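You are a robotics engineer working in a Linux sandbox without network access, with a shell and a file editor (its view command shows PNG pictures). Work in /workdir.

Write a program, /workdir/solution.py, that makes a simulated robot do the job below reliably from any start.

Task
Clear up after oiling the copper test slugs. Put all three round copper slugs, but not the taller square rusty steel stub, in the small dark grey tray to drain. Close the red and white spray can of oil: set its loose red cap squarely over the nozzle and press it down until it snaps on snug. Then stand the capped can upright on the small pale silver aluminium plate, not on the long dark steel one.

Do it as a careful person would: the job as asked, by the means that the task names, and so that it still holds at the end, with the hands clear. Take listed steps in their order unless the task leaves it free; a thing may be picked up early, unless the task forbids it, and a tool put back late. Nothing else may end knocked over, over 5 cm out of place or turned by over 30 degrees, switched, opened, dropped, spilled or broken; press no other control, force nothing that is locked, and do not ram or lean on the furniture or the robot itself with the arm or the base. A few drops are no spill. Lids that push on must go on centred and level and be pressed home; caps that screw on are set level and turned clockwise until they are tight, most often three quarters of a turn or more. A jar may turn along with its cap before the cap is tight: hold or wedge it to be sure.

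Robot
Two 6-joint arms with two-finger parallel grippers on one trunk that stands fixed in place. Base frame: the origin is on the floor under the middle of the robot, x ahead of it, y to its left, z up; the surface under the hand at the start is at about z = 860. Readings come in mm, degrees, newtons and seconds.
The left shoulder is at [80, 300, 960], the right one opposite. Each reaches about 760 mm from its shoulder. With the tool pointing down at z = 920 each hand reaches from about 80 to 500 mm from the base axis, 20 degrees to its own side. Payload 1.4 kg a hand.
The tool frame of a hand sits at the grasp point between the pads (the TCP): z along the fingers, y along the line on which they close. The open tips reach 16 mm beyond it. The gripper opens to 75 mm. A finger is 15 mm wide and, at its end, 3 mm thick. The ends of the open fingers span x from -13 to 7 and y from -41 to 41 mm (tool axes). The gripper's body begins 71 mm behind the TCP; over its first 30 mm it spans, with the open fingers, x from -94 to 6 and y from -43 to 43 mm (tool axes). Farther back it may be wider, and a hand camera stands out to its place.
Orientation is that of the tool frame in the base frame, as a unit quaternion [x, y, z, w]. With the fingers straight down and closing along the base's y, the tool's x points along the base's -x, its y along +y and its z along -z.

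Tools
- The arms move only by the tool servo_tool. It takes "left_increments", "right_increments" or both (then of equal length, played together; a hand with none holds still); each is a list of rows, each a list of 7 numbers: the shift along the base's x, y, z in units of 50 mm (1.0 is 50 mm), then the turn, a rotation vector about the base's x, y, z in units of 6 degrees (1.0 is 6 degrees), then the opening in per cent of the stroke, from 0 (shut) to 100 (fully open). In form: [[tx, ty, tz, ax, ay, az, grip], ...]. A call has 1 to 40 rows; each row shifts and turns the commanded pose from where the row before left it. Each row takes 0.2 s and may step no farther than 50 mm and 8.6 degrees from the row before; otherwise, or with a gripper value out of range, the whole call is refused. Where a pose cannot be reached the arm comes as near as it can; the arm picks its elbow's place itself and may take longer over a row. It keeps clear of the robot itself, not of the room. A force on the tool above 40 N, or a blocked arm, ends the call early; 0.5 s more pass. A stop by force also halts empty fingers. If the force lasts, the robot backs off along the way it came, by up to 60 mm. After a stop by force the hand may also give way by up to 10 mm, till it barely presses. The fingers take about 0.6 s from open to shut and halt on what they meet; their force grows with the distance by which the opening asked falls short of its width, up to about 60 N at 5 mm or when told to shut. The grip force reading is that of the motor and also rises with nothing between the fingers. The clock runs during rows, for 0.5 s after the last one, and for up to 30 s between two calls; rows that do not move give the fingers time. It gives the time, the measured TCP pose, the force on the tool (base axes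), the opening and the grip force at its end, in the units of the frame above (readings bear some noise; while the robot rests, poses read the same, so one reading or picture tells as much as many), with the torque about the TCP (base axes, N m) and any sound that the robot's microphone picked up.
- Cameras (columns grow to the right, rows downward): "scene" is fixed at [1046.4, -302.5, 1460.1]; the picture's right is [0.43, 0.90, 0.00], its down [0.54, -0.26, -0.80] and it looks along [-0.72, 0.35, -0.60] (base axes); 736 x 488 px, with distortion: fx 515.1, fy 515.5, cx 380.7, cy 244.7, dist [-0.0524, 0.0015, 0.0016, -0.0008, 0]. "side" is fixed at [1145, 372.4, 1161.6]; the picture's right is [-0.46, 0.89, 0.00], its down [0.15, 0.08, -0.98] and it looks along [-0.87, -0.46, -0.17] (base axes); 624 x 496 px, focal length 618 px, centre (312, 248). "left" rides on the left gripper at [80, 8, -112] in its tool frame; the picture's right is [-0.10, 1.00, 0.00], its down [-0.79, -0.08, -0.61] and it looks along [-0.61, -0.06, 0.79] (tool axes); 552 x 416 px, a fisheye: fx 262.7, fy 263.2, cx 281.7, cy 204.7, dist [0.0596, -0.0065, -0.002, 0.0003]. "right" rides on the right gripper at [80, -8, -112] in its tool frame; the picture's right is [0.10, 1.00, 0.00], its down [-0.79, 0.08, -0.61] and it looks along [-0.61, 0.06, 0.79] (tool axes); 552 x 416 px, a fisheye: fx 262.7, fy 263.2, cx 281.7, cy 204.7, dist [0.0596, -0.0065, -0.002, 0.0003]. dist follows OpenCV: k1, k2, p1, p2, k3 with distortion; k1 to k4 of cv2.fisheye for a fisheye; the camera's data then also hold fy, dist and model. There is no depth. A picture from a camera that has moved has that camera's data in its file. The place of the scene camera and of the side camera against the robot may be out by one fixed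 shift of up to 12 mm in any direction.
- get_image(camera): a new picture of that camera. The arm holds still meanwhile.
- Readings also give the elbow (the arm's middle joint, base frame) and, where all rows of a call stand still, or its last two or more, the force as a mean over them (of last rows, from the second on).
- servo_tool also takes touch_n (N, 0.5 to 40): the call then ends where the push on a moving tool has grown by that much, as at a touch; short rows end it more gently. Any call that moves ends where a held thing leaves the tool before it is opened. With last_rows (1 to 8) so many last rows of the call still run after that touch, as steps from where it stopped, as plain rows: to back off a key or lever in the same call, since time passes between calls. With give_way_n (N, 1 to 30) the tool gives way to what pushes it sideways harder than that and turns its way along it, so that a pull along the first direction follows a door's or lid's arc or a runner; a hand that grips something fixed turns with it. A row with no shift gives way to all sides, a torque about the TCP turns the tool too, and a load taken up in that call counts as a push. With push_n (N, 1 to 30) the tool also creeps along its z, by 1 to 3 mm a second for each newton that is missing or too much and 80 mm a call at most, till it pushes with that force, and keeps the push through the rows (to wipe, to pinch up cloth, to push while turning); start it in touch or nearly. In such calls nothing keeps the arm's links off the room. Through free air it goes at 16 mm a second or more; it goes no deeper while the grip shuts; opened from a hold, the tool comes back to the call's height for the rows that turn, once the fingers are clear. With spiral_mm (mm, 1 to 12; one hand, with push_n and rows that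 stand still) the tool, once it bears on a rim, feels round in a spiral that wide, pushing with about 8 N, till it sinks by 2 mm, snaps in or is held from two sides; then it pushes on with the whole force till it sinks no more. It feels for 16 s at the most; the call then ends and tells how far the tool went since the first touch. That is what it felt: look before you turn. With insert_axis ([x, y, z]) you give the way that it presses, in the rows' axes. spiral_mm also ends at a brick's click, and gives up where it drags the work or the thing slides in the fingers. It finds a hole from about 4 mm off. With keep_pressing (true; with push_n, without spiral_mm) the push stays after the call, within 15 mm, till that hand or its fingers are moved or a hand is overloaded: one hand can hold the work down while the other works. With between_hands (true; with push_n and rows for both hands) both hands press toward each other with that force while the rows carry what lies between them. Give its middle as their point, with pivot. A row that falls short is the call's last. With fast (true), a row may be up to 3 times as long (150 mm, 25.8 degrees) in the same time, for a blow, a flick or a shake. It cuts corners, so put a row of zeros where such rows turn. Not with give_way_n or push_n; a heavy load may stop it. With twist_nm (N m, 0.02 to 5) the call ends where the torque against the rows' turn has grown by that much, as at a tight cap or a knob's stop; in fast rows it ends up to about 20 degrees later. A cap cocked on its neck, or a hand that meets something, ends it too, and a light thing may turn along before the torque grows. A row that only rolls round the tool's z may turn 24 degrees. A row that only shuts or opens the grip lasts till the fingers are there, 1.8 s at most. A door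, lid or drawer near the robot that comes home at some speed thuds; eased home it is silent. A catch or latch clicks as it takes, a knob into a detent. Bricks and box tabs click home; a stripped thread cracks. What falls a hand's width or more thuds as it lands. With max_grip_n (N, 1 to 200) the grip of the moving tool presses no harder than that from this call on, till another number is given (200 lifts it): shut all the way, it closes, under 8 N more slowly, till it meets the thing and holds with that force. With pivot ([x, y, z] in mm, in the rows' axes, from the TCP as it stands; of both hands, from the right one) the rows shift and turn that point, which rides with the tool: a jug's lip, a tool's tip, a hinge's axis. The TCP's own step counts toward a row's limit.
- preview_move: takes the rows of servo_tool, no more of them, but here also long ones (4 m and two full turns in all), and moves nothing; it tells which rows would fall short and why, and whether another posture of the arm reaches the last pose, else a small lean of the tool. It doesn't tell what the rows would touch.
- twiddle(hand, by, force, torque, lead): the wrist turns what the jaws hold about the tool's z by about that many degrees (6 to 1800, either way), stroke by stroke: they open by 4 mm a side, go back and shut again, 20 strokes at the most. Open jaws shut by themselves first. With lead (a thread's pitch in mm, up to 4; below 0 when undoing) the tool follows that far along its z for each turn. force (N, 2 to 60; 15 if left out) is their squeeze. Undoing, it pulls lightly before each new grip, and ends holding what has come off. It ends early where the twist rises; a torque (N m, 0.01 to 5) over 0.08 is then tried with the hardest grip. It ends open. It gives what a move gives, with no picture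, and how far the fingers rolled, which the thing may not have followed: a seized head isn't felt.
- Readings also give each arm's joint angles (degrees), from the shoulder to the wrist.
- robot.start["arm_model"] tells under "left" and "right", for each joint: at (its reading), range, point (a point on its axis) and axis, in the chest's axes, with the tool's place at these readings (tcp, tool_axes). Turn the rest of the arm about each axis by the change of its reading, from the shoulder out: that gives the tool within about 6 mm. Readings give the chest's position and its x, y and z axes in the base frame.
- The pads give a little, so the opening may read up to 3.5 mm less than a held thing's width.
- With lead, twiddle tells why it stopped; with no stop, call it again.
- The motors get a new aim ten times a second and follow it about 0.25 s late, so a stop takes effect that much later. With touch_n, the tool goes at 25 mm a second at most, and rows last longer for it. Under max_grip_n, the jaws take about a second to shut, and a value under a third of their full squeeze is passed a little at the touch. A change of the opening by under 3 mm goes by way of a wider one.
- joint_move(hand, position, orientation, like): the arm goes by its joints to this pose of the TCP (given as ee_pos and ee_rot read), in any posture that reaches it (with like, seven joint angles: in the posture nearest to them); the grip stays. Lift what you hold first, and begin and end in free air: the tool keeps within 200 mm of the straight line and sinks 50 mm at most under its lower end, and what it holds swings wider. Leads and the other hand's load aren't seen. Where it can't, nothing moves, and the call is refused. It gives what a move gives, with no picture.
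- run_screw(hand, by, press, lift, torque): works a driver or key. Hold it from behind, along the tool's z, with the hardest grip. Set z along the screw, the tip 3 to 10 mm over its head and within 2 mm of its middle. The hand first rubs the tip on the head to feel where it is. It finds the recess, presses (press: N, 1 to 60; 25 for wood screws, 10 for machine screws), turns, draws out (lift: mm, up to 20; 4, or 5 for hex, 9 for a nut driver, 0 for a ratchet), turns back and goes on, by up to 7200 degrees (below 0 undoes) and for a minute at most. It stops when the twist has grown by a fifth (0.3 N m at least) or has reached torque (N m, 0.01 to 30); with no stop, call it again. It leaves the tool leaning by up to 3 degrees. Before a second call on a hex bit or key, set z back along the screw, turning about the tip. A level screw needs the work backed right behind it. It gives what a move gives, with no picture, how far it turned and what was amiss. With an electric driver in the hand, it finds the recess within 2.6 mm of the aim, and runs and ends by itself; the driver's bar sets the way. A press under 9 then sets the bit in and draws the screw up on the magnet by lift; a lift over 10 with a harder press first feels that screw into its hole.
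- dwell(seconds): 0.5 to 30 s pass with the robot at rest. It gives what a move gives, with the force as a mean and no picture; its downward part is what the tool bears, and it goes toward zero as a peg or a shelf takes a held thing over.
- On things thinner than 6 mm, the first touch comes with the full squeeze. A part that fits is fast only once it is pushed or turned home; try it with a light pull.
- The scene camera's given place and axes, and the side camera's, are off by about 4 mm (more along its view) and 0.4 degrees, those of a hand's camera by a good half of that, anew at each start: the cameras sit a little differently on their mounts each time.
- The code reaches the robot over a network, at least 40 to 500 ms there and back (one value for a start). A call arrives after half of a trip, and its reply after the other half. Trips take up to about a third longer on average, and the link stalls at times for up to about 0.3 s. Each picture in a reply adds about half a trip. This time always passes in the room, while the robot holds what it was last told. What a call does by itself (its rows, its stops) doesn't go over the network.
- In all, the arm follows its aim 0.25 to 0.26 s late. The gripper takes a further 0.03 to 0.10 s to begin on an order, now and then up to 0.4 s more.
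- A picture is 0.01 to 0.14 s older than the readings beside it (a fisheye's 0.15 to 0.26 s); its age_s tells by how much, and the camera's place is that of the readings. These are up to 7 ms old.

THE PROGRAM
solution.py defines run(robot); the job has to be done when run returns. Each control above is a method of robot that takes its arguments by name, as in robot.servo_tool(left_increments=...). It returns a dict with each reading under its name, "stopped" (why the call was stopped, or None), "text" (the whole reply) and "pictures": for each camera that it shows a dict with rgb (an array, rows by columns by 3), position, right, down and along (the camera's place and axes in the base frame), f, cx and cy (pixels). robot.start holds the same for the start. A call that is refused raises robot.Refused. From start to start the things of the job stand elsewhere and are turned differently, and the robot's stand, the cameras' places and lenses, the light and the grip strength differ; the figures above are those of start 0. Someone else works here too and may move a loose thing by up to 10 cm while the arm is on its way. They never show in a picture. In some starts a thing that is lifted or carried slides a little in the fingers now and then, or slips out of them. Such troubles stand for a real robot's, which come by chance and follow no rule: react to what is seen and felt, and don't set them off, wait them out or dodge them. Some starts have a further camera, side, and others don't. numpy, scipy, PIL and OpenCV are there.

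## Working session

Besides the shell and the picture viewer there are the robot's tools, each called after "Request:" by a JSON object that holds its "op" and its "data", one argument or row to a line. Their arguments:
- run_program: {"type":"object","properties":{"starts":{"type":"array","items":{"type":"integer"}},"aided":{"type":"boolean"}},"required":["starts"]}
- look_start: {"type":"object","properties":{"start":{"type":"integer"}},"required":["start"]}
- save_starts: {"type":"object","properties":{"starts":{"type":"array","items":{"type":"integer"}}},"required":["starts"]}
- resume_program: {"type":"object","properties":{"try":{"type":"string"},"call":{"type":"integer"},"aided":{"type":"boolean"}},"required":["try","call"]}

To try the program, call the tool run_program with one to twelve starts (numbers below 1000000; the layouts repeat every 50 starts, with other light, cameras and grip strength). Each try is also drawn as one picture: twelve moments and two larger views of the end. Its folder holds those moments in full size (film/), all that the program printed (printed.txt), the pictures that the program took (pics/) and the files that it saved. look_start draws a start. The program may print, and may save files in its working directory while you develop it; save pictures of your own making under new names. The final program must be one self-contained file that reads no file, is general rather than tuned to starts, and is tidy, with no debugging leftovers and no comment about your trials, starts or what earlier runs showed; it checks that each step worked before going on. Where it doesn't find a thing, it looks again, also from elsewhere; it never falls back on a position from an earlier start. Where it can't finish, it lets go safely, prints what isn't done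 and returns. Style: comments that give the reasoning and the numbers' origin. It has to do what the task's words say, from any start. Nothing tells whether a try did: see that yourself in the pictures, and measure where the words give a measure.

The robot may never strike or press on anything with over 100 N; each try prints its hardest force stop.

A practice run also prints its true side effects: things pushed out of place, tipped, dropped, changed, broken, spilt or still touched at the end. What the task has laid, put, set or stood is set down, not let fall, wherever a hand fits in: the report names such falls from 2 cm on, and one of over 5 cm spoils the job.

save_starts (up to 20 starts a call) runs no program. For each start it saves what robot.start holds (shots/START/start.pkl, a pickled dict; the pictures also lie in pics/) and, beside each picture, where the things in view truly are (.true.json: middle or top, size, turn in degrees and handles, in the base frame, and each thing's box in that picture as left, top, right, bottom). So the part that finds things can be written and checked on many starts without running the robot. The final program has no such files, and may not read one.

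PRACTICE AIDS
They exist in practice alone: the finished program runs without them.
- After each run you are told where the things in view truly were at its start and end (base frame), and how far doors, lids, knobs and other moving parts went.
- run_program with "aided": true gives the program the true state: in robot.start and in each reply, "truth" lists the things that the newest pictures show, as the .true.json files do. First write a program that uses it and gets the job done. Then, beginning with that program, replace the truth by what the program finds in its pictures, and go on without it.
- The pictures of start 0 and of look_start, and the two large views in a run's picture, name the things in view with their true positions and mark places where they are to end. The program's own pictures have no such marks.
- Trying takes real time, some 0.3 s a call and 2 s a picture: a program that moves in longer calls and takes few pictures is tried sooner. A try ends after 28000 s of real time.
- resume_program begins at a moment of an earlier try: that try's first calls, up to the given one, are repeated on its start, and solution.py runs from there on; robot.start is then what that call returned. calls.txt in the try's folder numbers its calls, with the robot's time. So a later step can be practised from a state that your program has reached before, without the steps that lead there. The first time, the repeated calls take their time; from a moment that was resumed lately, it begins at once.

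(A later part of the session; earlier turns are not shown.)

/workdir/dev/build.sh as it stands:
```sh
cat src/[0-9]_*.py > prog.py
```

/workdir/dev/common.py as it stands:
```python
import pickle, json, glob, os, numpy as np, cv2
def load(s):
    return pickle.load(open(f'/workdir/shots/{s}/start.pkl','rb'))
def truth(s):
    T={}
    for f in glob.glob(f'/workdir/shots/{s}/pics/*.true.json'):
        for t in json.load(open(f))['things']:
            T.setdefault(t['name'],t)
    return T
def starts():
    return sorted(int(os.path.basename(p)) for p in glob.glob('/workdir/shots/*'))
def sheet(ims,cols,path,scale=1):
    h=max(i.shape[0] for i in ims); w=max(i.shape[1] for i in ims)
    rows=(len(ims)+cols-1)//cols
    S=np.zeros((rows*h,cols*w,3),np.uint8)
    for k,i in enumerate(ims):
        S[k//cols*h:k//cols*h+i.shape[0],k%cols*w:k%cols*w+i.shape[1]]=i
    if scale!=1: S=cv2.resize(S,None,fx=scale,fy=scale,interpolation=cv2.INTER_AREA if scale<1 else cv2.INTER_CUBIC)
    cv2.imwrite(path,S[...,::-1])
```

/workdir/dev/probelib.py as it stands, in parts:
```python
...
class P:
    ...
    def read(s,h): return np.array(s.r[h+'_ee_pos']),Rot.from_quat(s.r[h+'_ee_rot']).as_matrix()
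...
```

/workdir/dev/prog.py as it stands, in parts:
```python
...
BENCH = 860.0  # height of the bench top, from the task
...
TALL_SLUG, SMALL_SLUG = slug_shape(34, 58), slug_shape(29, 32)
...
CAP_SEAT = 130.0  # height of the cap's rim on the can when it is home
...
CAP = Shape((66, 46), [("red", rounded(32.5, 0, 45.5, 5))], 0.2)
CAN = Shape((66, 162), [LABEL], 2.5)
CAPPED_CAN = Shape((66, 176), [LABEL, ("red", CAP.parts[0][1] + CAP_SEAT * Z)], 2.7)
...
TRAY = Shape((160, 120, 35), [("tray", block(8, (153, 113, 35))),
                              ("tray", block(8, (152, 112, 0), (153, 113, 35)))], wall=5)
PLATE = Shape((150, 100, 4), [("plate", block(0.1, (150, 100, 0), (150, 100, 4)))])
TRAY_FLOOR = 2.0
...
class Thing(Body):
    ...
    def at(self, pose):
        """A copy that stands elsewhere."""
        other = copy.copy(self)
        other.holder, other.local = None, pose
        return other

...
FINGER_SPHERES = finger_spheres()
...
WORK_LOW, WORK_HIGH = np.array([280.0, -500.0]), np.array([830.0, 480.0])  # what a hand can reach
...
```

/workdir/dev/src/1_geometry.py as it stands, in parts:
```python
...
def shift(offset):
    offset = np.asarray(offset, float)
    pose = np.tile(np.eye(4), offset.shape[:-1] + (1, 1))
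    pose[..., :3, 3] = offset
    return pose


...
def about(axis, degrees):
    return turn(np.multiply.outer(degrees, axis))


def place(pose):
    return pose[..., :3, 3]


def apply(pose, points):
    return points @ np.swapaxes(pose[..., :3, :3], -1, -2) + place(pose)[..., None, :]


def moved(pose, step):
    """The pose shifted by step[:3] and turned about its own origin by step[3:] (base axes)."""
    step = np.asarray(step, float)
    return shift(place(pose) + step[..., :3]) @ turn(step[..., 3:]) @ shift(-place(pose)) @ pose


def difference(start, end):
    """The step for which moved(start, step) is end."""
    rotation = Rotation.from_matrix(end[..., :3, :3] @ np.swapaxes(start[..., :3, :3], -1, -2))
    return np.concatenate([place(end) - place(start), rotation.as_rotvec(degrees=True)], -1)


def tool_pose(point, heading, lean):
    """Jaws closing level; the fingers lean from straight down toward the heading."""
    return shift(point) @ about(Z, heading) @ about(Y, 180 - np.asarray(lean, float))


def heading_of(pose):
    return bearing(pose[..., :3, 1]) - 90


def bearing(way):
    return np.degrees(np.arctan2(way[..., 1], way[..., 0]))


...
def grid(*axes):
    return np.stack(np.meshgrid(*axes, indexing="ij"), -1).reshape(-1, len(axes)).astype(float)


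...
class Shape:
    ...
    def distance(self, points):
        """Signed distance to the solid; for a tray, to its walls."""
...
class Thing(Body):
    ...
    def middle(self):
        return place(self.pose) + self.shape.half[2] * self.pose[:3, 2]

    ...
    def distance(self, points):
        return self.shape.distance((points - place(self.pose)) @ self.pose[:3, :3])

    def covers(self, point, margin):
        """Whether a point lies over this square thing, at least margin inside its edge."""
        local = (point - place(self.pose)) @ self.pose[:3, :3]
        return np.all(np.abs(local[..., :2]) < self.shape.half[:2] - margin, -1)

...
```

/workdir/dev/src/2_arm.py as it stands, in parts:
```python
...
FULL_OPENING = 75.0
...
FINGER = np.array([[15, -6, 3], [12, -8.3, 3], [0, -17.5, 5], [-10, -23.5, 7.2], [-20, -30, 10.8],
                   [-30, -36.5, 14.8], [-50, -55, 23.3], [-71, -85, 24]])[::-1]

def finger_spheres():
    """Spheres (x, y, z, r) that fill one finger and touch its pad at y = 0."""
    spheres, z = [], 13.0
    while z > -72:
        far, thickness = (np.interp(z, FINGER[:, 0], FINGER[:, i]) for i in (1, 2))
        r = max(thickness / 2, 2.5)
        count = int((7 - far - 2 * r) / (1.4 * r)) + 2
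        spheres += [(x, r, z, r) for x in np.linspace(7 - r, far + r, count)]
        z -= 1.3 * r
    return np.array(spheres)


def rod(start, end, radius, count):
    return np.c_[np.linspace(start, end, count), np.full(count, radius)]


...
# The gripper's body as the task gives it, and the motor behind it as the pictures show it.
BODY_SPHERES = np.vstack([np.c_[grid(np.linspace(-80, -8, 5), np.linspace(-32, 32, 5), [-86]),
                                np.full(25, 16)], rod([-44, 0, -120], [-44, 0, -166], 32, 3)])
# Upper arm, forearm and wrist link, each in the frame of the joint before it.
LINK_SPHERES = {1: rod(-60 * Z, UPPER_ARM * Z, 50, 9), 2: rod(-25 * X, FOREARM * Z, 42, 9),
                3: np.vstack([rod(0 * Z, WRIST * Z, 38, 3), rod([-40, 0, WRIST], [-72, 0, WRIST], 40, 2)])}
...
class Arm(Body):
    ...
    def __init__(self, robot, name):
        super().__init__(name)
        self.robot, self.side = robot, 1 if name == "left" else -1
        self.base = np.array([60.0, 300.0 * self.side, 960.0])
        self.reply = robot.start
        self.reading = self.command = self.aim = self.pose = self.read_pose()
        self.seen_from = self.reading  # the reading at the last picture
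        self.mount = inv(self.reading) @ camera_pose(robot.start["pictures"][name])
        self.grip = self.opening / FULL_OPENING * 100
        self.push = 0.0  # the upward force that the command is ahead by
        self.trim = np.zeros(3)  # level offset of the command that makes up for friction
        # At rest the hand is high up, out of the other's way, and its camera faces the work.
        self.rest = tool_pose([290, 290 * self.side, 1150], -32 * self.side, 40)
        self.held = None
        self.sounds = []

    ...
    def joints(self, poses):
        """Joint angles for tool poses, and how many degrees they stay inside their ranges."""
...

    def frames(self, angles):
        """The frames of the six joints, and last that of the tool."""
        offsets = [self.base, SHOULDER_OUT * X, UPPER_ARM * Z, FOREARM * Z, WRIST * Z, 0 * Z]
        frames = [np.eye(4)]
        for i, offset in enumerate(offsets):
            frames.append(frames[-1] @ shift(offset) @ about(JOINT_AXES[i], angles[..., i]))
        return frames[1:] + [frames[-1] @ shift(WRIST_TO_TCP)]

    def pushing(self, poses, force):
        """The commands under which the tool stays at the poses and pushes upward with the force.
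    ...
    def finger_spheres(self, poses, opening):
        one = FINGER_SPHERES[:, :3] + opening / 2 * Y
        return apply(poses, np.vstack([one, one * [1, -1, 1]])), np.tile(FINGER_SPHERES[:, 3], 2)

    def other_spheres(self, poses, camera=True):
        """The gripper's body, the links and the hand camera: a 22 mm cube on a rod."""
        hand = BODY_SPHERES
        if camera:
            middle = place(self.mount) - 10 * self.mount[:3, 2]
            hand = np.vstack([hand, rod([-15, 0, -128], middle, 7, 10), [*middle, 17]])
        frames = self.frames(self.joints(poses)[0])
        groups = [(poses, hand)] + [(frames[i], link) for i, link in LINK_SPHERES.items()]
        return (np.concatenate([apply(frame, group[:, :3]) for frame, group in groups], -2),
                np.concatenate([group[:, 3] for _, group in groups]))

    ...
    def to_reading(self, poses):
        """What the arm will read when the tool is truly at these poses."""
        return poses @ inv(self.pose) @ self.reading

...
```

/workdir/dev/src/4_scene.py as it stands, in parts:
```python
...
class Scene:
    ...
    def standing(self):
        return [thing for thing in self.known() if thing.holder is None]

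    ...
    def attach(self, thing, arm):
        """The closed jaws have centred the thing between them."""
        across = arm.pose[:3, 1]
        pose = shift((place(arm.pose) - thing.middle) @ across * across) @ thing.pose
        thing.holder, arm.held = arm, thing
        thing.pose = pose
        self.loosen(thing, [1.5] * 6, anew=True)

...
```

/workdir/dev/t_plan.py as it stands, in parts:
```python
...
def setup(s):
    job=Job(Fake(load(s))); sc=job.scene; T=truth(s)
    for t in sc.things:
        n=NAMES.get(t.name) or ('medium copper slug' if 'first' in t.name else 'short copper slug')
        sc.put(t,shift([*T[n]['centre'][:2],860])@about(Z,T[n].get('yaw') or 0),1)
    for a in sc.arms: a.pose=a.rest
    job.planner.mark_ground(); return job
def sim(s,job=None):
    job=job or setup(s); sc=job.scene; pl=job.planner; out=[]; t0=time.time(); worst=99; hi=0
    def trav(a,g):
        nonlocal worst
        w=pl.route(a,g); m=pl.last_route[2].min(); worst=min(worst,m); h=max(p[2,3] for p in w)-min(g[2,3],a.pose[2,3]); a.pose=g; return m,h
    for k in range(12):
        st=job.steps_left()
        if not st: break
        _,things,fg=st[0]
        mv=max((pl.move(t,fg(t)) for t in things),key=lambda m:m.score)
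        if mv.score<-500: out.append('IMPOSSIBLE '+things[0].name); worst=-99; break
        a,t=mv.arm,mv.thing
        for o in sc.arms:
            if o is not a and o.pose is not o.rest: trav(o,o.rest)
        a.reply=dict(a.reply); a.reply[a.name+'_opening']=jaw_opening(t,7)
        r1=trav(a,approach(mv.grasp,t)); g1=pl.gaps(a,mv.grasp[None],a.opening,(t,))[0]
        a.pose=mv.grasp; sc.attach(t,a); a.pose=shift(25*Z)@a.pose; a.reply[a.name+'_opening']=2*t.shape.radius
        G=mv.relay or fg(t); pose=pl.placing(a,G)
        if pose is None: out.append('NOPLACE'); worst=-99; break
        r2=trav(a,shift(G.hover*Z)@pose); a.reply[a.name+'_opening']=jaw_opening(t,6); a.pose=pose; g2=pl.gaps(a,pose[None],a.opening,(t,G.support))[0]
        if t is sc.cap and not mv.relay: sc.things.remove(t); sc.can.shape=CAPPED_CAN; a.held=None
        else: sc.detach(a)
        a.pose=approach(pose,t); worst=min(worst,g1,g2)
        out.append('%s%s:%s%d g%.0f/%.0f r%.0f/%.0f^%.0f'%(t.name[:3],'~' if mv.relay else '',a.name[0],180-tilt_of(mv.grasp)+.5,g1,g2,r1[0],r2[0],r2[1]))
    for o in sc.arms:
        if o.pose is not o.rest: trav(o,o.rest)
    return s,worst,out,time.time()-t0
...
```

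```bash
cd /workdir/dev; export OMP_NUM_THREADS=1 OPENBLAS_NUM_THREADS=1
cat > t1.py <<'E'
from t_plan import *
np.set_printoptions(precision=0,suppress=True,linewidth=200)
job=setup(4); sc=job.scene; pl=job.planner
a=sc.arms[0]
for z,l,h in ((1150,40,-32),(1120,40,-32),(1150,45,-32),(1120,35,-25),(1120,40,-25)): print(a.joints(tool_pose([290,290,z],h,l)),a.joints(tool_pose([330,250,z],h,l)))
for t in sc.things: print(t.name,t.middle)
a=sc.arms[1]
for l in (20,30,40,50):
  for r in (400,500,600,650): 
    P=tool_pose([60+r,-300,882],0,l)[None]; o,rad=a.other_spheres(P); print(l,r,a.joints(P),(o[0,:,2]-rad-860).min())
print(len(FINGER_SPHERES)); print(FINGER_SPHERES.T)
E
python t1.py
```

```text
(array([ 10., -19.,  70.,  97.,  25.,  34.]), np.float64(1.070725004818172)) (array([ -3., -13.,  67.,  90.,  18.,  23.]), np.float64(8.275083620277073))
(array([ 10., -23.,  80.,  90.,  25.,  34.]), np.float64(7.669752222378662)) (array([ -3., -17.,  78.,  83.,  18.,  23.]), np.float64(15.191276334808038))
(array([ 13., -22.,  74.,  93.,  30.,  35.]), np.float64(5.301557187113971)) (array([ -1., -17.,  73.,  84.,  21.,  23.]), np.float64(14.073224785084847))
(array([  5., -21.,  77.,  92.,  17.,  25.]), np.float64(6.145398186083781)) (array([ -7., -13.,  73.,  87.,  10.,  15.]), np.float64(11.478648485039542))
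(array([  7., -25.,  82.,  87.,  20.,  26.]), np.float64(10.639487822883126)) (array([ -5., -18.,  79.,  81.,  12.,  15.]), np.float64(17.163700259698274))
can [ 563. -120.  941.]
cap [590. 193. 883.]
tall slug [584.  35. 889.]
first small slug [533.  13. 876.]
second small slug [645.  82. 876.]
tray [710. -70. 878.]
stub [696. 191. 916.]
plate [ 656. -248.  862.]
20 400 (array([[ 0., 22., 86., 51., -0.,  0.]]), array([47.])) -5.500538318525287
20 500 (array([[ 0., 45., 50., 65., -0.,  0.]]), array([33.])) 7.850886842402815
20 600 (array([[ 0., 73.,  0., 87., -0.,  0.]]), array([-14.])) 32.63037577583691
20 650 (array([[ 0., 75.,  0., 85., -0.,  0.]]), array([-14.])) 33.99526249659152
30 400 (array([[ 0., 15., 99., 36., -0.,  0.]]), array([58.])) -7.999063207494942
30 500 (array([[ 0., 36., 69., 46., -0.,  0.]]), array([52.])) 1.1879625885387668
30 600 (array([[ 0., 73.,  0., 77., -0.,  0.]]), array([-14.])) 32.450370248260015
30 650 (array([[ 0., 74.,  0., 76., -0.,  0.]]), array([-14.])) 33.931853377118614
40 400 (array([[  0.,   9., 111.,  20.,  -0.,   0.]]), array([46.])) -9.27828012066334
40 500 (array([[ 0., 29., 84., 27., -0.,  0.]]), array([70.])) -2.6735225702182106
40 600 (array([[ 0., 52., 44., 44., -0.,  0.]]), array([30.])) 13.173132063546745
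40 650 (array([[ 0., 75.,  0., 65., -0.,  0.]]), array([-14.])) 34.673018433480024
50 400 (array([[  0.,   5., 122.,   3.,  -0.,   0.]]), array([35.])) -9.765650672650963
50 500 (array([[ 0., 24., 97.,  9., -0.,  0.]]), array([60.])) -4.725613958500844
50 600 (array([[ 0., 44., 64., 22., -0.,  0.]]), array([50.])) 7.065749276684073
50 650 (array([[ 0., 58., 39., 33., -0.,  0.]]), array([25.])) 16.699696120832414
74
[[  4.   1.  -2.  -5.   4.   1.  -2.  -5.  -8.   4.   2.  -1.  -4.  -7. -10.   4.   1.  -2.  -6.  -9. -13.   4.   1.  -2.  -5.  -8. -12. -15.   4.   1.  -3.  -6. -10. -13. -17.   4.  -1.  -5. -10.
  -14. -18.   3.  -2.  -6. -11. -16. -20.   2.  -4. -10. -17. -23.   1.  -6. -12. -19. -26.  -0. -10. -20. -29.  -2. -14. -25. -36.  -5. -18. -32. -46.  -5. -21. -36. -52. -67.]
 [  2.   2.   2.   2.   2.   2.   2.   2.   2.   2.   2.   2.   2.   2.   2.   2.   2.   2.   2.   2.   2.   2.   2.   2.   2.   2.   2.   2.   3.   3.   3.   3.   3.   3.   3.   3.   3.   3.   3.
    3.   3.   4.   4.   4.   4.   4.   4.   5.   5.   5.   5.   5.   6.   6.   6.   6.   6.   7.   7.   7.   7.   9.   9.   9.   9.  12.  12.  12.  12.  12.  12.  12.  12.  12.]
 [ 13.  13.  13.  13.  10.  10.  10.  10.  10.   6.   6.   6.   6.   6.   6.   3.   3.   3.   3.   3.   3.   0.   0.   0.   0.   0.   0.   0.  -3.  -3.  -3.  -3.  -3.  -3.  -3.  -7.  -7.  -7.  -7.
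   -7.  -7. -11. -11. -11. -11. -11. -11. -16. -16. -16. -16. -16. -22. -22. -22. -22. -22. -30. -30. -30. -30. -40. -40. -40. -40. -52. -52. -52. -52. -67. -67. -67. -67. -67.]
 [  2.   2.   2.   2.   2.   2.   2.   2.   2.   2.   2.   2.   2.   2.   2.   2.   2.   2.   2.   2.   2.   2.   2.   2.   2.   2.   2.   2.   3.   3.   3.   3.   3.   3.   3.   3.   3.   3.   3.
    3.   3.   4.   4.   4.   4.   4.   4.   5.   5.   5.   5.   5.   6.   6.   6.   6.   6.   7.   7.   7.   7.   9.   9.   9.   9.  12.  12.  12.  12.  12.  12.  12.  12.  12.]]
```

```bash
cd /workdir/dev; export OMP_NUM_THREADS=1 OPENBLAS_NUM_THREADS=1
sed -i 's/rod(-60 \* Z, UPPER_ARM \* Z, 50, 9)/rod(0 * Z, UPPER_ARM * Z, 50, 8)/; s/tool_pose(\[290, 290 \* self.side, 1150\], -32 \* self.side, 40)/tool_pose([310, 275 * self.side, 1120], -30 * self.side, 40)/' src/2_arm.py
sh build.sh; python t_plan.py "range(40)" 99
```

```text
0 -99 tal:l30 g44/23 r23/16^30 | fir:r50 g11/9 r23/15^30 | IMPOSSIBLE second small slug 2s
1 -99 tal:r50 g19/15 r24/14^30 | IMPOSSIBLE first small slug 1s
2 -2 tal:r30 g21/19 r23/17^30 | sec:r35 g9/9 r16/-1^40 | fir:r40 g17/6 r21/-2^30 | cap:r35 g33/44 r18/-1^151 | can:r70 g43/44 r31/20^1 2s
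3 -99 fir:r45 g24/17 r22/-15^80 | tal:l50 g18/11 r24/13^30 | IMPOSSIBLE second small slug 1s
4 -99 IMPOSSIBLE tall slug 0s
5 -99 sec:l45 g24/19 r22/15^30 | tal~:l25 g19/32 r23/14^3 | tal:r45 g28/22 r24/-23^40 | IMPOSSIBLE first small slug 1s
6 -7 sec:r30 g21/19 r21/-7^60 | tal:l30 g12/14 r19/12^30 | fir:l40 g11/6 r22/10^40 | cap:l40 g39/44 r19/14^160 | can:r70 g43/44 r33/20^1 2s
7 -99 fir:l30 g39/21 r21/15^30 | sec:l30 g20/18 r21/15^30 | IMPOSSIBLE tall slug 1s
8 -99 tal:l40 g30/22 r23/16^30 | fir:r50 g11/10 r23/14^30 | IMPOSSIBLE second small slug 2s
9 -99 fir:r45 g24/13 r22/14^30 | tal:r50 g10/10 r15/12^30 | IMPOSSIBLE second small slug 1s
10 -99 fir:l30 g25/22 r21/16^30 | tal:l40 g19/16 r23/30^40 | IMPOSSIBLE second small slug 1s
11 -99 tal~:l45 g22/12 r24/10^20 | tal:r50 g17/11 r24/10^30 | IMPOSSIBLE first small slug 2s
12 3 tal:l30 g32/23 r23/14^30 | fir:l35 g44/6 r21/15^30 | sec:l35 g40/3 r20/14^30 | cap:l50 g14/41 r20/14^160 | can:l70 g41/44 r30/20^1 2s
13 -99 sec:r50 g12/14 r23/-49^30 | tal~:l50 g20/12 r20/17^3 | tal:r50 g16/10 r24/-42^60 | IMPOSSIBLE first small slug 3s
14 -8 fir:r40 g34/23 r22/16^30 | tal:r50 g20/6 r24/-8^30 | sec:r45 g23/3 r22/9^30 | cap:r40 g41/44 r11/-5^151 | can:r70 g43/44 r31/20^1 2s
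15 3 tal:l40 g29/21 r23/16^30 | fir:l40 g28/7 r22/14^30 | sec:l45 g21/3 r19/15^30 | cap:l45 g26/43 r8/12^151 | can:r70 g42/44 r33/20^1 2s
16 -99 IMPOSSIBLE tall slug 0s
17 -99 tal:l50 g20/23 r24/14^30 | fir:r40 g36/10 r22/-24^40 | IMPOSSIBLE second small slug 1s
18 -99 tal:l50 g15/21 r24/14^30 | IMPOSSIBLE first small slug 1s
19 -8 tal:l40 g27/22 r23/16^30 | fir:l40 g21/6 r22/17^30 | sec:r50 g11/4 r23/-8^30 | cap:l45 g26/43 r19/14^160 | can:l70 g41/36 r30/20^1 2s
20 -99 tal:r40 g26/25 r23/16^30 | sec:r30 g29/19 r21/16^30 | IMPOSSIBLE first small slug 1s
21 -99 tal:l45 g21/22 r24/14^30 | fir:l40 g28/4 r22/16^30 | IMPOSSIBLE second small slug 1s
22 10 sec:l40 g35/21 r22/14^30 | tal:l40 g12/12 r23/17^40 | fir:l30 g21/10 r21/14^30 | cap:l50 g14/41 r20/14^160 | can:l70 g42/38 r30/20^1 1s
23 -99 tal:r45 g25/26 r24/16^30 | fir:r35 g30/15 r21/14^30 | IMPOSSIBLE second small slug 1s
24 -99 tal:l50 g29/17 r24/18^30 | IMPOSSIBLE first small slug 1s
25 -99 tal:l40 g44/23 r23/16^30 | sec:l40 g20/7 r22/11^30 | IMPOSSIBLE first small slug 2s
26 -99 tal:r40 g40/24 r23/14^30 | sec:r30 g44/22 r21/16^30 | IMPOSSIBLE first small slug 1s
27 -99 fir:r35 g24/21 r21/9^30 | tal:l50 g19/14 r24/15^30 | IMPOSSIBLE second small slug 1s
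28 -99 tal:r35 g33/21 r23/-16^40 | sec:r40 g34/13 r22/-18^60 | IMPOSSIBLE first small slug 2s
29 -99 tal:l30 g21/25 r23/28^40 | fir:l30 g28/20 r21/15^30 | IMPOSSIBLE second small slug 1s
30 -99 tal:r50 g22/14 r24/17^30 | IMPOSSIBLE first small slug 1s
31 -99 tal:l35 g22/23 r23/26^40 | sec:r50 g11/9 r23/-11^30 | IMPOSSIBLE first small slug 2s
32 -99 fir:l40 g28/20 r22/16^30 | tal:l35 g19/9 r23/15^30 | IMPOSSIBLE second small slug 1s
33 5 sec:l40 g23/19 r22/12^40 | tal:l35 g19/14 r23/15^30 | fir:l45 g20/5 r22/21^60 | cap:l40 g40/44 r19/14^160 | can:l70 g42/44 r32/20^1 1s
34 -99 tal:l40 g28/23 r23/29^40 | sec:r45 g23/7 r22/-44^30 | IMPOSSIBLE first small slug 1s
35 -99 tal:r50 g25/22 r24/15^30 | fir:r45 g24/16 r22/-22^40 | IMPOSSIBLE second small slug 1s
36 -99 sec:r35 g22/21 r21/13^30 | fir:r30 g20/19 r21/14^30 | IMPOSSIBLE tall slug 1s
37 10 fir:l30 g36/21 r21/14^30 | tal:l35 g23/13 r23/14^30 | sec:l30 g39/10 r21/17^30 | cap:l45 g27/43 r19/14^160 | can:l70 g41/34 r30/20^1 1s
38 -99 tal:r40 g33/24 r23/14^30 | fir:r30 g44/22 r21/15^30 | IMPOSSIBLE second small slug 1s
39 -99 tal:r45 g42/25 r24/14^30 | sec:r35 g19/22 r20/14^30 | IMPOSSIBLE first small slug 1s
[-99. -99. -99. -99. -99. -99. -99. -99. -99. -99. -99. -99. -99. -99.
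 -99. -99. -99. -99. -99. -99. -99. -99. -99. -99. -99. -99. -99. -99.
 -99. -99. -99.  -8.  -8.  -7.  -2.   3.   3.   5.  10.  10.] 3.3 1.3032512664794922
```

```bash
cd /workdir/dev; export OMP_NUM_THREADS=1 OPENBLAS_NUM_THREADS=1
python - <<'E'
p='src/2_arm.py'; s=open(p).read()
old=s[s.index('def finger_spheres():'):s.index('def rod(')]
new='''def finger_spheres():
    """Spheres (x, y, z, r) that fill one finger out to its back; its pad lies at y = 0."""
    spheres, z = [], 12.5
    while z > -72:
        far, thickness = (np.interp(z, FINGER[:, 0], FINGER[:, i]) for i in (1, 2))
        r = max(thickness / 2, 3.5)
        count = int((7 - far - 2 * r) / (2 * r)) + 2
        spheres += [(x, thickness - r, z, r) for x in np.linspace(7 - r, far + r, count)]
        z -= 1.5 * r
    return np.array(spheres)


'''
s=s.replace(old,new)
s=s.replace("[*middle, 17]","[*middle, 14]").replace("middle, 7, 10)","middle, 7, 8)")
s=s.replace('''np.c_[grid(np.linspace(-80, -8, 5), np.linspace(-32, 32, 5), [-86]),
                                np.full(25, 16)]''','''np.c_[grid(np.linspace(-80, -8, 4), np.linspace(-32, 32, 4), [-87]),
                                np.full(16, 18)]''')
open(p,'w').write(s)
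E
cat > src/5_planner.py <<'E'
# ---------------------------------------------------------------- planning

# How each thing is held: the TCP's height over its foot, the leans to choose from (best first)
# and the point from which the hand comes in (ahead, left, up).  The finger tips end 17 mm below
# the TCP.  Beyond 55 degrees the hand camera would touch the bench; under 65 degrees the
# gripper's body would touch the top of the can.
Style = namedtuple("Style", "height leans approach")
LOW_LEANS, HIGH_LEANS = [30, 38, 20, 45, 50, 55], [70, 65, 75, 80]
STYLES = {SMALL_SLUG: Style(24, LOW_LEANS, [-15, 0, 40]),
          TALL_SLUG: Style(46, LOW_LEANS + [60], [-15, 0, 45]),
          CAP: Style(27, LOW_LEANS, [-15, 0, 52]),
          CAN: Style(100, HIGH_LEANS, [-70, 0, 15]), CAPPED_CAN: Style(105, HIGH_LEANS, [-70, 0, 15])}
PICK_SPARE, RELEASE_SPARE = 7.0, 4.5  # room between each open jaw and the thing
AMPLE_GAP, IMPOSSIBLE = 18.0, -1000.0
HARDEST_PUSH = 20.0  # the cap snaps at about 12 N; at 24 N the arm lags so far that it stops
LIFT = 25.0

# Where a thing may go: points under its middle, a bonus for each, the point from which it
# comes in (ahead, left, up), what it is put on, and the hardest downward push needed there.
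Goals = namedtuple("Goals", "points bonus hover support push")
Move = namedtuple("Move", "score arm thing grasp relay")


def offset(poses, way):
    """The tool poses shifted by a way that is given along their heading, leftward and upward."""
    return shift(about(Z, heading_of(poses))[..., :3, :3] @ np.asarray(way, float)) @ poses


def approach(poses, thing):
    """Where the open hand comes from to a grasp, and where it withdraws to."""
    return offset(poses, STYLES[thing.shape].approach)


def jaw_opening(thing, spare):
    return min(2 * thing.shape.radius + 2 * spare, FULL_OPENING)


class Planner:
    def __init__(self, scene):
        self.scene = scene
        self.free_ground = None

    def mark_ground(self):
        """Between the things of the job there is bench for certain, and no other clutter."""
        scene = self.scene
        points = [thing.middle[:2] for thing in scene.standing() if thing is not scene.stub]
        self.free_ground = cv2.convexHull(np.float32(points))

    def depth_in_ground(self, point):
        return cv2.pointPolygonTest(self.free_ground, (float(point[0]), float(point[1])), True)

    def gaps(self, arm, poses, opening, own=None, support=None, load=np.zeros((0, 3))):
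        """For each pose, the least room that the arm has, with a load of points in the tool frame.

        The fingers are placed by sight; the rest of the arm is 5 mm less sure.
        """
        gaps = arm.slack(poses)
        reachable = gaps > 0
        poses = poses[reachable]
        fingers, finger_radii = arm.finger_spheres(poses, opening)
        fingers = np.concatenate([fingers, apply(poses, load)], -2)
        finger_radii = np.r_[finger_radii, np.zeros(len(load))]
        others, other_radii = arm.other_spheres(poses)
        room = [(others[..., 2] - BENCH - other_radii).min(-1) - 5]
        for thing in self.scene.standing():
            if thing is not own:
                room.append((thing.distance(others) - other_radii).min(-1) - 5)
                if thing is not support:
                    room.append((thing.distance(fingers) - finger_radii).min(-1))
        gaps[reachable] = np.minimum(gaps[reachable], np.min(room, 0))
        return gaps

    def rate(self, arm, thing, holds, goals, spare=RELEASE_SPARE, headings=None):
        """For each hold and goal point: the score and the tool pose of the best heading.

        A hold is the tool's pose from the point under the thing's middle, at heading 0.
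        """
        points = np.reshape(goals.points, (-1, 1, 3))
        radial = bearing(points - arm.base)
        if headings is None:
            headings = radial + [-45, -30, -18, -8, 0, 8, 18, 30, 45]
        poses = shift(points) @ about(Z, headings + 0 * radial) @ holds[:, None, None]
        gaps = np.minimum(arm.slack(offset(poses, goals.hover)), arm.slack(arm.pushing(poses, -goals.push)))
        for stage in (poses, approach(poses, thing)):
            good = gaps > 0
            gaps[good] = np.minimum(gaps[good], self.gaps(
                arm, stage[good], jaw_opening(thing, spare), thing, goals.support))
        # Other things being equal, the wrist is best straight.
        scores = np.minimum(gaps, AMPLE_GAP) - 0.05 * np.abs((headings - radial + 180) % 360 - 180)
        scores = np.where(gaps > 0, scores, IMPOSSIBLE)
        best = np.argmax(scores, -1)[..., None]
        return (np.take_along_axis(scores, best, -1)[..., 0],
                np.take_along_axis(poses, best[..., None, None], 2)[:, :, 0])

    # ---- where things may go

    def room_for(self, thing, points):
        reach = norm(thing.shape.half[1:]) if thing.lying else thing.shape.radius
        return np.min([other.distance(points + 2 * Z) - reach
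                       for other in self.scene.standing() if other is not thing], 0)

    def tray_spots(self, slug):
        """Spots in the tray, each with a bonus for the room that it leaves for the later slugs."""
        scene = self.scene
        spots = grid(np.linspace(-52, 52, 13), np.linspace(-32, 32, 8), [TRAY_FLOOR])
        points = apply(scene.tray.pose, spots)
        room = self.room_for(slug, points)
        points, room = points[room > 4], room[room > 4]
        # It arrives 20 mm above the wall.
        goals = Goals(points, 0.5 * np.minimum(room, 12), [-12, 0, TRAY.height + 18], None, 3)
        later = [other for other in scene.slugs
                 if other is not slug and not scene.tray.covers(other.middle, 0)]
        if not later or not len(points):
            return goals
        # ease[b, a]: the room for putting a small slug on spot b once spot a is taken.
        small = min(later, key=lambda other: other.shape.height).at(np.eye(4))
        holds = tool_pose(STYLES[small.shape].height * Z, 0, [38, 47, 55])
        ease = []
        for arm in scene.arms:
            scores, poses = self.rate(arm, small, holds, goals)
            best = np.argmax(scores, 0), np.arange(len(points))
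            fingers, radii = arm.finger_spheres(poses[best], jaw_opening(small, RELEASE_SPARE))
            gaps = (slug.shape.distance(fingers[:, None] - points[:, None]) - radii).min(-1)
            ease.append(np.minimum(gaps, scores[best][:, None]))
        apart = norm(points - points[:, None], axis=2) - 2 * TALL_SLUG.radius
        ease = np.minimum(np.max(ease, 0), apart)
        if len(later) == 2:
            ease = np.minimum(ease, np.minimum(ease[:, :, None], ease[:, None, :]).max(0))
        return goals._replace(bonus=goals.bonus + 1.5 * (np.clip(ease.max(0), -15, 14) - 14))

    def can_top(self, cap):
        # It arrives 14 mm above the nozzle.
        can = self.scene.can
        return Goals(np.array([place(can.pose) + CAP_SEAT * Z]), 0,
                     [0, 0, CAN.height - CAP_SEAT + 14], can, HARDEST_PUSH)

    def plate_spots(self, can):
        offsets = grid([-20, 0, 20], [-6, 0, 6], [0])
        points = apply(self.scene.plate.pose, offsets + PLATE.height * Z)
        return Goals(points, -0.5 * norm(offsets, axis=1), [0, 0, 21], self.scene.plate, 3)

    def bench_spots(self, thing):
        points = grid(*(np.arange(a, b, 20) for a, b in zip(WORK_LOW, WORK_HIGH)), [BENCH])
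        depths = np.array([self.depth_in_ground(point) for point in points])
        usable = (depths > 0) & (self.room_for(thing, points) > 15) & ~self.scene.tray.covers(points, 0)
        return Goals(points[usable], 0.1 * np.minimum(depths[usable], 30), [0, 0, LIFT], None, 3)

    # ---- choosing grasps and ways

    def move(self, thing, goals):
        """The best grasp for taking a thing to a goal, if need be by way of a spot on the bench."""
        style, arms = STYLES[thing.shape], self.scene.arms
        height, headings = style.height, None
        if thing.lying:  # the jaws go across its axis
            height, headings = 22, bearing(thing.pose[:3, 2]) + np.array([0, 180])
        holds = tool_pose(height * Z, 0, style.leans)
        awkward = 0.6 * np.arange(len(holds))[:, None]
        here = Goals(thing.middle - thing.rest_height * Z, 0, LIFT * Z, None, 0)
        picks = [self.rate(arm, thing, holds, here, PICK_SPARE, headings) for arm in arms]
        moves = [Move(IMPOSSIBLE, None, thing, None, None)]

        def consider(arm, pick, rating, targets):
            # The tightest place counts most; the sum breaks ties.
            scores = np.minimum(pick[0], rating[0]) + 0.3 * (pick[0] + rating[0]) - awkward + targets.bonus
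            if scores.size and scores.max() > IMPOSSIBLE / 2:
                hold, point = np.unravel_index(np.argmax(scores), scores.shape)
                grasp, end = pick[1][hold, 0], offset(rating[1][hold, point], targets.hover)
                cost = self.route(arm, shift(LIFT * Z) @ grasp, end, thing, inv(grasp) @ thing.pose)[0]
                relay = None if targets is goals else targets._replace(points=targets.points[[point]], bonus=0)
                moves.append(Move(scores.max() - min(cost / 60, 100) - 8 * bool(relay), arm, thing, grasp, relay))

        places = [self.rate(arm, thing, holds, goals) for arm in arms]
        for arm, pick, rating in zip(arms, picks, places):
            consider(arm, pick, rating, goals)
        if max(move.score for move in moves) < 10:
            spots = self.bench_spots(thing)
            relays = [self.rate(arm, thing, holds, spots, PICK_SPARE) for arm in arms]
            onward = []
            for (relay, _), (scores, _) in zip(relays, places):
                last = (scores + goals.bonus).max(1, keepdims=True, initial=IMPOSSIBLE)
                onward.append(np.minimum(relay, last) - awkward)
            for arm, pick, (scores, poses) in zip(arms, picks, relays):
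                consider(arm, pick, (np.minimum(scores, np.max(onward, (0, 1))), poses), spots)
        return max(moves, key=lambda move: move.score)

    def hold_of(self, arm):
        """The hold under which what the arm holds would rest flat."""
        thing = arm.held
        hold = shift(thing.rest_height * Z) @ thing.levelling @ shift(-thing.middle) @ arm.pose
        return about(Z, -heading_of(hold)) @ hold

    def placing(self, arm, goals):
        """The best goal point for what the arm holds, and the tool pose there; or None."""
        scores, poses = (part[0] for part in self.rate(arm, arm.held, self.hold_of(arm)[None], goals))
        scores = scores + goals.bonus - 0.03 * norm(place(poses) - place(arm.pose), axis=1)
        if scores.size and scores.max() > IMPOSSIBLE / 2:
            return goals.points[np.argmax(scores)], poses[np.argmax(scores)]
        return None

    def route(self, arm, start, goal, thing=None, hold=None):
        """The cost and the waypoints of the best way to a goal: up, across and down.

        An arm reaches less far higher up, so it may draw back as it rises.  A thing that is
        carried stays low and over the bench, in case it slips; an empty hand keeps well clear.
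        """
        ample, climb, opening, load = 35, 0.5, arm.opening, np.zeros((0, 3))
        if thing:
            ample, climb, opening = 16, 3.0, 2 * thing.shape.radius
            load = apply(hold, thing.shape.skin[::5])
        low, routes = min(start[2, 3], goal[2, 3]), []
        aside = np.cross(place(goal) - place(start), Z)
        aside /= norm(aside) + 1e-9
        for height, slope, detour in itertools.product(np.arange(low, 1140, 20), (0, 0.4, 0.8, 1.2),
                                                       (0, -70, 70, -140, 140)):
            rises = [max(height - pose[2, 3], 0) for pose in (start, goal)]
            ends = [offset(pose, [-slope * rise, 0, rise]) for pose, rise in zip((start, goal), rises)]
            via = shift(detour * aside) @ moved(ends[0], difference(*ends) / 2)
            cost = climb * (height - low) + abs(detour) + 0.3 * slope * sum(rises)
            if detour and (thing or height < 1000):
                cost += 10 * max(-self.depth_in_ground(place(via)), 0)
            routes.append((cost, [start, ends[0], via, ends[1], goal]))
        best = (np.inf, None, None)
        for cost, waypoints in sorted(routes, key=lambda route: route[0]):
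            if cost >= best[0]:
                break
            steps = [difference(a, b) for a, b in zip(waypoints, waypoints[1:])]
            shares = [np.linspace(0, 1, int(norm(step) / 15) + 1, endpoint=False) for step in steps]
            poses = np.concatenate([moved(pose, np.outer(share, step))
                                    for pose, step, share in zip(waypoints, steps, shares)] + [[goal]])
            gaps = self.gaps(arm, poses, opening, own=thing, load=load)
            # The ends may be tight already; that is no fault of the way.
            wanted = np.minimum.reduce([np.full(len(poses), ample)] + [
                gaps[i] + 0.2 * norm(place(poses) - place(poses[i]), axis=1) for i in (0, -1)])
            cost += np.sum(np.maximum(wanted - gaps, 0) ** 2) * 60 / ample
            cost += 5000 * (gaps.min() < min(gaps[0], gaps[-1], 4) - 1)
            if cost < best[0]:
                best = (cost, waypoints[1:], gaps)
        return best


E
python - <<'E'
p='src/2_arm.py'; s=open(p).read()
s=s.replace('''    def frames(self, angles):''','''    def slack(self, poses):
        """The room that the joints have at true tool poses; a degree counts as 2 mm."""
        return 2 * self.joints(self.to_reading(poses))[1]

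    def frames(self, angles):''')
s=s.replace("return poses @ inv(self.pose) @ self.reading","return poses @ (inv(self.pose) @ self.reading)")
open(p,'w').write(s)
p='t_plan.py'; s=open(p).read()
s=s.replace("for a in sc.arms: a.pose=a.rest","for a in sc.arms: a.pose=a.reading=a.rest")
s=s.replace("w=pl.route(a,g); m=pl.last_route[2].min()","c,w,gp=pl.route(a,a.pose,g,a.held,a.held and a.held.local); m=gp.min()").replace("a.pose=g; return","a.pose=a.reading=g; return")
s=s.replace("a.opening,(t,))","a.opening,t)").replace("a.opening,(t,G.support))","a.opening,t,G.support)")
s=s.replace("a.pose=mv.grasp; sc.attach(t,a); a.pose=shift","a.pose=mv.grasp; sc.attach(t,a); a.pose=a.reading=shift").replace("a.pose=pose; g2","a.pose=a.reading=pose; g2").replace("a.pose=approach(pose,t)","a.pose=a.reading=approach(pose,t)")
s=s.replace("r2=trav(a,shift(G.hover*Z)@pose)","pose=pose[1]; r2=trav(a,offset(pose,G.hover))").replace("jaw_opening(t,6)","jaw_opening(t,RELEASE_SPARE)")
s=s.replace("key=lambda m:m.score)","key=lambda m:m.score-6*(m.thing.shape is TALL_SLUG))")
open(p,'w').write(s)
E
sh build.sh; python t_plan.py "range(40)" 99
```

```text
0 14 fir:l20 g36/18 r18/16^30 | sec:l30 g23/20 r18/14^30 | tal:l38 g45/16 r19/16^30 | cap:l45 g31/44 r19/14^160 | can:l70 g45/45 r19/21^0 5s
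1 12 sec:r45 g30/12 r19/14^30 | fir:l50 g17/13 r19/15^30 | tal:r55 g21/15 r21/14^30 | cap~:l30 g42/39 r18/42^0 | cap:r38 g32/45 r18/14^160 | can:r70 g45/45 r18/21^0 4s
2 12 tal:l45 g20/18 r20/17^30 | fir~:l30 g21/18 r18/15^20 | fir:r30 g16/13 r16/12^30 | sec:r30 g45/14 r14/13^60 | cap:r38 g37/45 r16/14^160 | can:r70 g38/45 r18/21^0 6s
3 13 sec:r38 g24/17 r18/14^100 | fir:l50 g17/13 r19/17^30 | tal:l60 g13/15 r20/13^30 | cap:l50 g20/41 r19/14^160 | can:r70 g45/45 r24/21^0 5s
4 -99 tal:r60 g13/11 r21/7^160 | IMPOSSIBLE first small slug 3s
5 9 sec:l45 g25/18 r19/16^30 | fir:l50 g17/13 r19/15^30 | tal:r50 g18/17 r9/14^30 | cap:r45 g33/44 r19/14^160 | can:r70 g45/45 r19/21^0 5s
6 13 sec:l38 g24/18 r18/27^60 | fir:l38 g13/15 r18/14^30 | tal:r30 g14/18 r13/13^30 | cap:l38 g45/45 r18/14^160 | can:r70 g45/45 r24/21^0 6s
7 10 fir:l20 g20/20 r18/17^30 | sec:l30 g21/18 r18/14^30 | tal:l38 g16/16 r19/10^30 | cap:l50 g19/41 r19/14^160 | can:l70 g45/22 r19/21^0 5s
8 13 sec:l30 g45/17 r18/16^30 | fir:l38 g17/17 r18/14^30 | tal:l38 g41/14 r19/16^30 | cap~:l30 g43/35 r18/13^0 | cap:r30 g39/45 r18/14^160 | can:r70 g45/45 r18/21^0 5s
9 9 fir:r50 g17/19 r19/16^30 | sec:r38 g24/9 r18/16^30 | tal:r55 g17/16 r19/16^40 | cap~:l30 g42/19 r18/18^0 | cap:r30 g19/45 r18/14^160 | can:r70 g45/45 r18/21^0 4s
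10 14 fir:l30 g26/16 r18/17^30 | sec:l45 g20/16 r18/14^30 | tal:l30 g18/17 r19/15^30 | cap:l50 g18/41 r19/14^160 | can:r70 g45/45 r24/21^0 5s
11 5 fir:r50 g17/10 r19/12^30 | sec:r50 g17/5 r12/15^30 | tal:l60 g13/9 r21/16^30 | cap~:l30 g44/31 r18/28^0 | cap:r30 g37/45 r18/14^160 | can:r70 g45/45 r18/21^0 4s
12 14 fir:l20 g24/18 r18/16^30 | sec:l30 g19/18 r18/15^30 | tal:l30 g39/15 r19/14^30 | cap:l50 g18/41 r19/14^160 | can:l70 g45/45 r19/21^0 4s
13 14 sec~:r38 g19/14 r18/14^0 | sec~:r38 g14/14 r18/14^0 | sec~:r38 g14/14 r18/14^0 | sec~:r38 g14/14 r18/14^0 | sec~:r38 g14/14 r18/14^0 | sec~:r38 g14/14 r18/14^0 | sec~:r38 g14/14 r18/14^0 | sec~:r38 g14/14 r18/14^0 | sec~:r38 g14/14 r18/14^0 | sec~:r38 g14/14 r18/14^0 | sec~:r38 g14/14 r18/14^0 | sec~:r38 g14/14 r18/14^0 30s
14 12 fir:r38 g34/21 r18/16^30 | sec:r38 g23/12 r18/14^30 | tal:r38 g20/15 r15/16^30 | cap:r45 g33/44 r17/14^160 | can:r70 g45/45 r19/21^0 4s
15 14 fir:l30 g27/15 r18/15^30 | sec:l38 g19/16 r18/16^30 | tal:l45 g45/16 r19/16^30 | cap:l50 g18/41 r19/14^160 | can:r70 g45/45 r24/21^0 4s
16 0 tal:l55 g22/17 r21/16^30 | fir:l50 g7/1 r19/15^30 | sec:l55 g2/4 r19/15^30 | cap~:l30 g45/29 r0/21^0 | cap:r45 g26/44 r19/14^160 | can:r70 g45/45 r19/21^0 3s
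17 16 tal:l45 g27/17 r20/16^30 | fir~:l30 g45/20 r18/23^0 | fir~:l30 g20/20 r18/23^0 | fir~:l30 g20/20 r18/23^0 | fir~:l30 g20/20 r18/23^0 | fir~:l30 g20/20 r18/23^0 | fir~:l30 g20/20 r18/23^0 | fir~:l30 g20/20 r18/23^0 | fir~:l30 g20/20 r18/23^0 | fir~:l30 g20/20 r18/23^0 | fir~:l30 g20/20 r18/23^0 | fir~:l30 g20/20 r18/23^0 15s
18 8 sec:l50 g15/17 r19/15^30 | fir:l50 g15/8 r19/8^30 | tal:l45 g18/17 r11/14^30 | cap:l50 g18/41 r19/14^160 | can:r70 g45/45 r24/21^0 4s
19 13 fir:l45 g19/19 r19/17^30 | sec:l38 g16/15 r18/16^30 | tal:l45 g45/16 r19/13^30 | cap:l45 g30/44 r19/14^160 | can:l70 g45/36 r19/21^0 4s
20 11 sec:r30 g29/23 r18/16^30 | tal:r30 g26/20 r19/16^30 | fir:r38 g11/14 r17/11^30 | cap:r38 g34/45 r18/14^160 | can:l70 g45/19 r24/21^0 5s
21 14 fir:l45 g29/23 r19/17^30 | sec:l45 g29/15 r19/17^30 | tal:l38 g18/14 r19/15^30 | cap:l38 g45/45 r18/14^160 | can:l70 g45/45 r18/21^0 5s
22 13 sec:l38 g45/20 r18/15^30 | fir:l38 g23/13 r18/14^30 | tal:l38 g17/18 r19/13^30 | cap:l50 g18/41 r19/14^160 | can:r70 g45/45 r24/21^0 4s
23 14 sec:r45 g30/16 r19/16^30 | fir:r30 g31/19 r18/16^30 | tal:r45 g45/15 r19/17^30 | cap:r38 g39/45 r18/14^160 | can:r70 g45/45 r18/21^0 3s
24 2 tal:l55 g26/23 r21/16^30 | fir:l45 g19/9 r19/15^30 | sec:l55 g4/6 r19/14^30 | cap~:l30 g41/33 r2/28^0 | cap:r38 g22/45 r18/14^160 | can:r70 g45/45 r18/21^0 4s
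25 14 sec:l45 g22/21 r19/16^30 | fir:l38 g17/16 r18/15^30 | tal:l45 g45/15 r19/14^30 | cap:l50 g20/41 r19/14^160 | can:r70 g45/45 r24/21^0 5s
26 14 sec:r30 g32/19 r18/16^30 | fir:r38 g20/16 r18/16^40 | tal:r30 g45/18 r19/16^30 | cap:r38 g37/45 r18/14^160 | can:r70 g29/45 r18/21^0 4s
27 12 sec:l45 g30/17 r19/16^30 | fir:l38 g43/12 r18/16^30 | tal:r55 g19/15 r21/16^30 | cap:l45 g33/44 r19/14^160 | can:l70 g45/45 r19/21^0 5s
28 10 sec:r30 g22/18 r18/14^160 | tal:l55 g24/18 r21/16^30 | fir~:l45 g17/24 r18/19^0 | fir:r38 g16/10 r18/16^100 | cap:l50 g18/41 r19/14^160 | can:r70 g45/45 r24/21^40 7s
29 14 sec:l30 g45/20 r18/15^30 | fir:l20 g27/18 r18/15^30 | tal:l30 g23/17 r19/21^40 | cap:l38 g32/45 r18/14^160 | can:l70 g45/45 r18/21^0 4s
30 1 fir:r50 g17/17 r18/15^30 | sec:r55 g4/1 r12/13^30 | tal:l55 g25/14 r21/14^30 | cap~:l30 g42/42 r18/26^0 | cap:r30 g20/45 r18/14^160 | can:r70 g45/45 r18/21^0 5s
31 13 sec:l30 g19/16 r18/17^30 | fir:l38 g17/20 r18/17^30 | tal:l38 g31/16 r19/13^30 | cap:l38 g45/45 r18/14^160 | can:l70 g45/45 r18/21^0 5s
32 14 fir:l38 g28/19 r18/16^30 | sec:l38 g18/14 r18/15^30 | tal:l38 g20/17 r19/16^30 | cap:l50 g18/41 r19/14^160 | can:l70 g45/45 r19/21^0 4s
33 10 sec:l38 g22/18 r18/28^60 | fir:l30 g10/13 r12/11^40 | tal:l45 g39/18 r19/14^30 | cap:l45 g31/44 r19/14^160 | can:l70 g45/45 r19/21^0 4s
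34 14 fir:l45 g21/21 r19/16^30 | sec:l38 g29/16 r18/16^80 | tal:l38 g28/16 r17/15^30 | cap:l38 g45/45 r18/14^160 | can:l70 g45/45 r18/21^0 5s
35 8 tal:r50 g23/18 r20/15^30 | fir:r38 g34/12 r18/16^30 | sec:r38 g45/17 r15/15^160 | cap:r50 g20/41 r8/14^160 | can:r70 g45/45 r19/21^40 5s
36 13 sec:r20 g18/17 r18/16^30 | fir:r30 g20/19 r18/13^30 | tal:l55 g21/16 r21/14^30 | cap:r45 g33/44 r19/14^160 | can:r70 g45/45 r19/21^0 4s
37 14 sec:l20 g38/20 r18/18^30 | fir:l30 g37/17 r18/15^30 | tal:l30 g16/16 r19/14^30 | cap:l45 g31/44 r19/14^160 | can:l70 g45/38 r19/21^0 5s
38 14 fir:r30 g45/19 r18/15^30 | sec:l30 g28/16 r18/15^30 | tal:r38 g45/19 r19/14^30 | cap~:l30 g45/45 r18/45^0 | cap:r30 g29/45 r18/14^160 | can:r70 g45/45 r18/21^0 6s
39 4 sec:r38 g17/17 r18/15^30 | tal:r30 g45/17 r19/16^30 | fir:r55 g5/4 r18/5^30 | cap:r38 g39/45 r18/14^160 | can:r70 g45/45 r18/21^0 5s
[-99.   0.   1.   2.   4.   5.   8.   8.   9.   9.  10.  10.  10.  11.
  12.  12.  12.  12.  13.  13.  13.  13.  13.  13.  13.  14.  14.  14.
  14.  14.  14.  14.  14.  14.  14.  14.  14.  14.  14.  16.] 5.525 5.517892050743103
```

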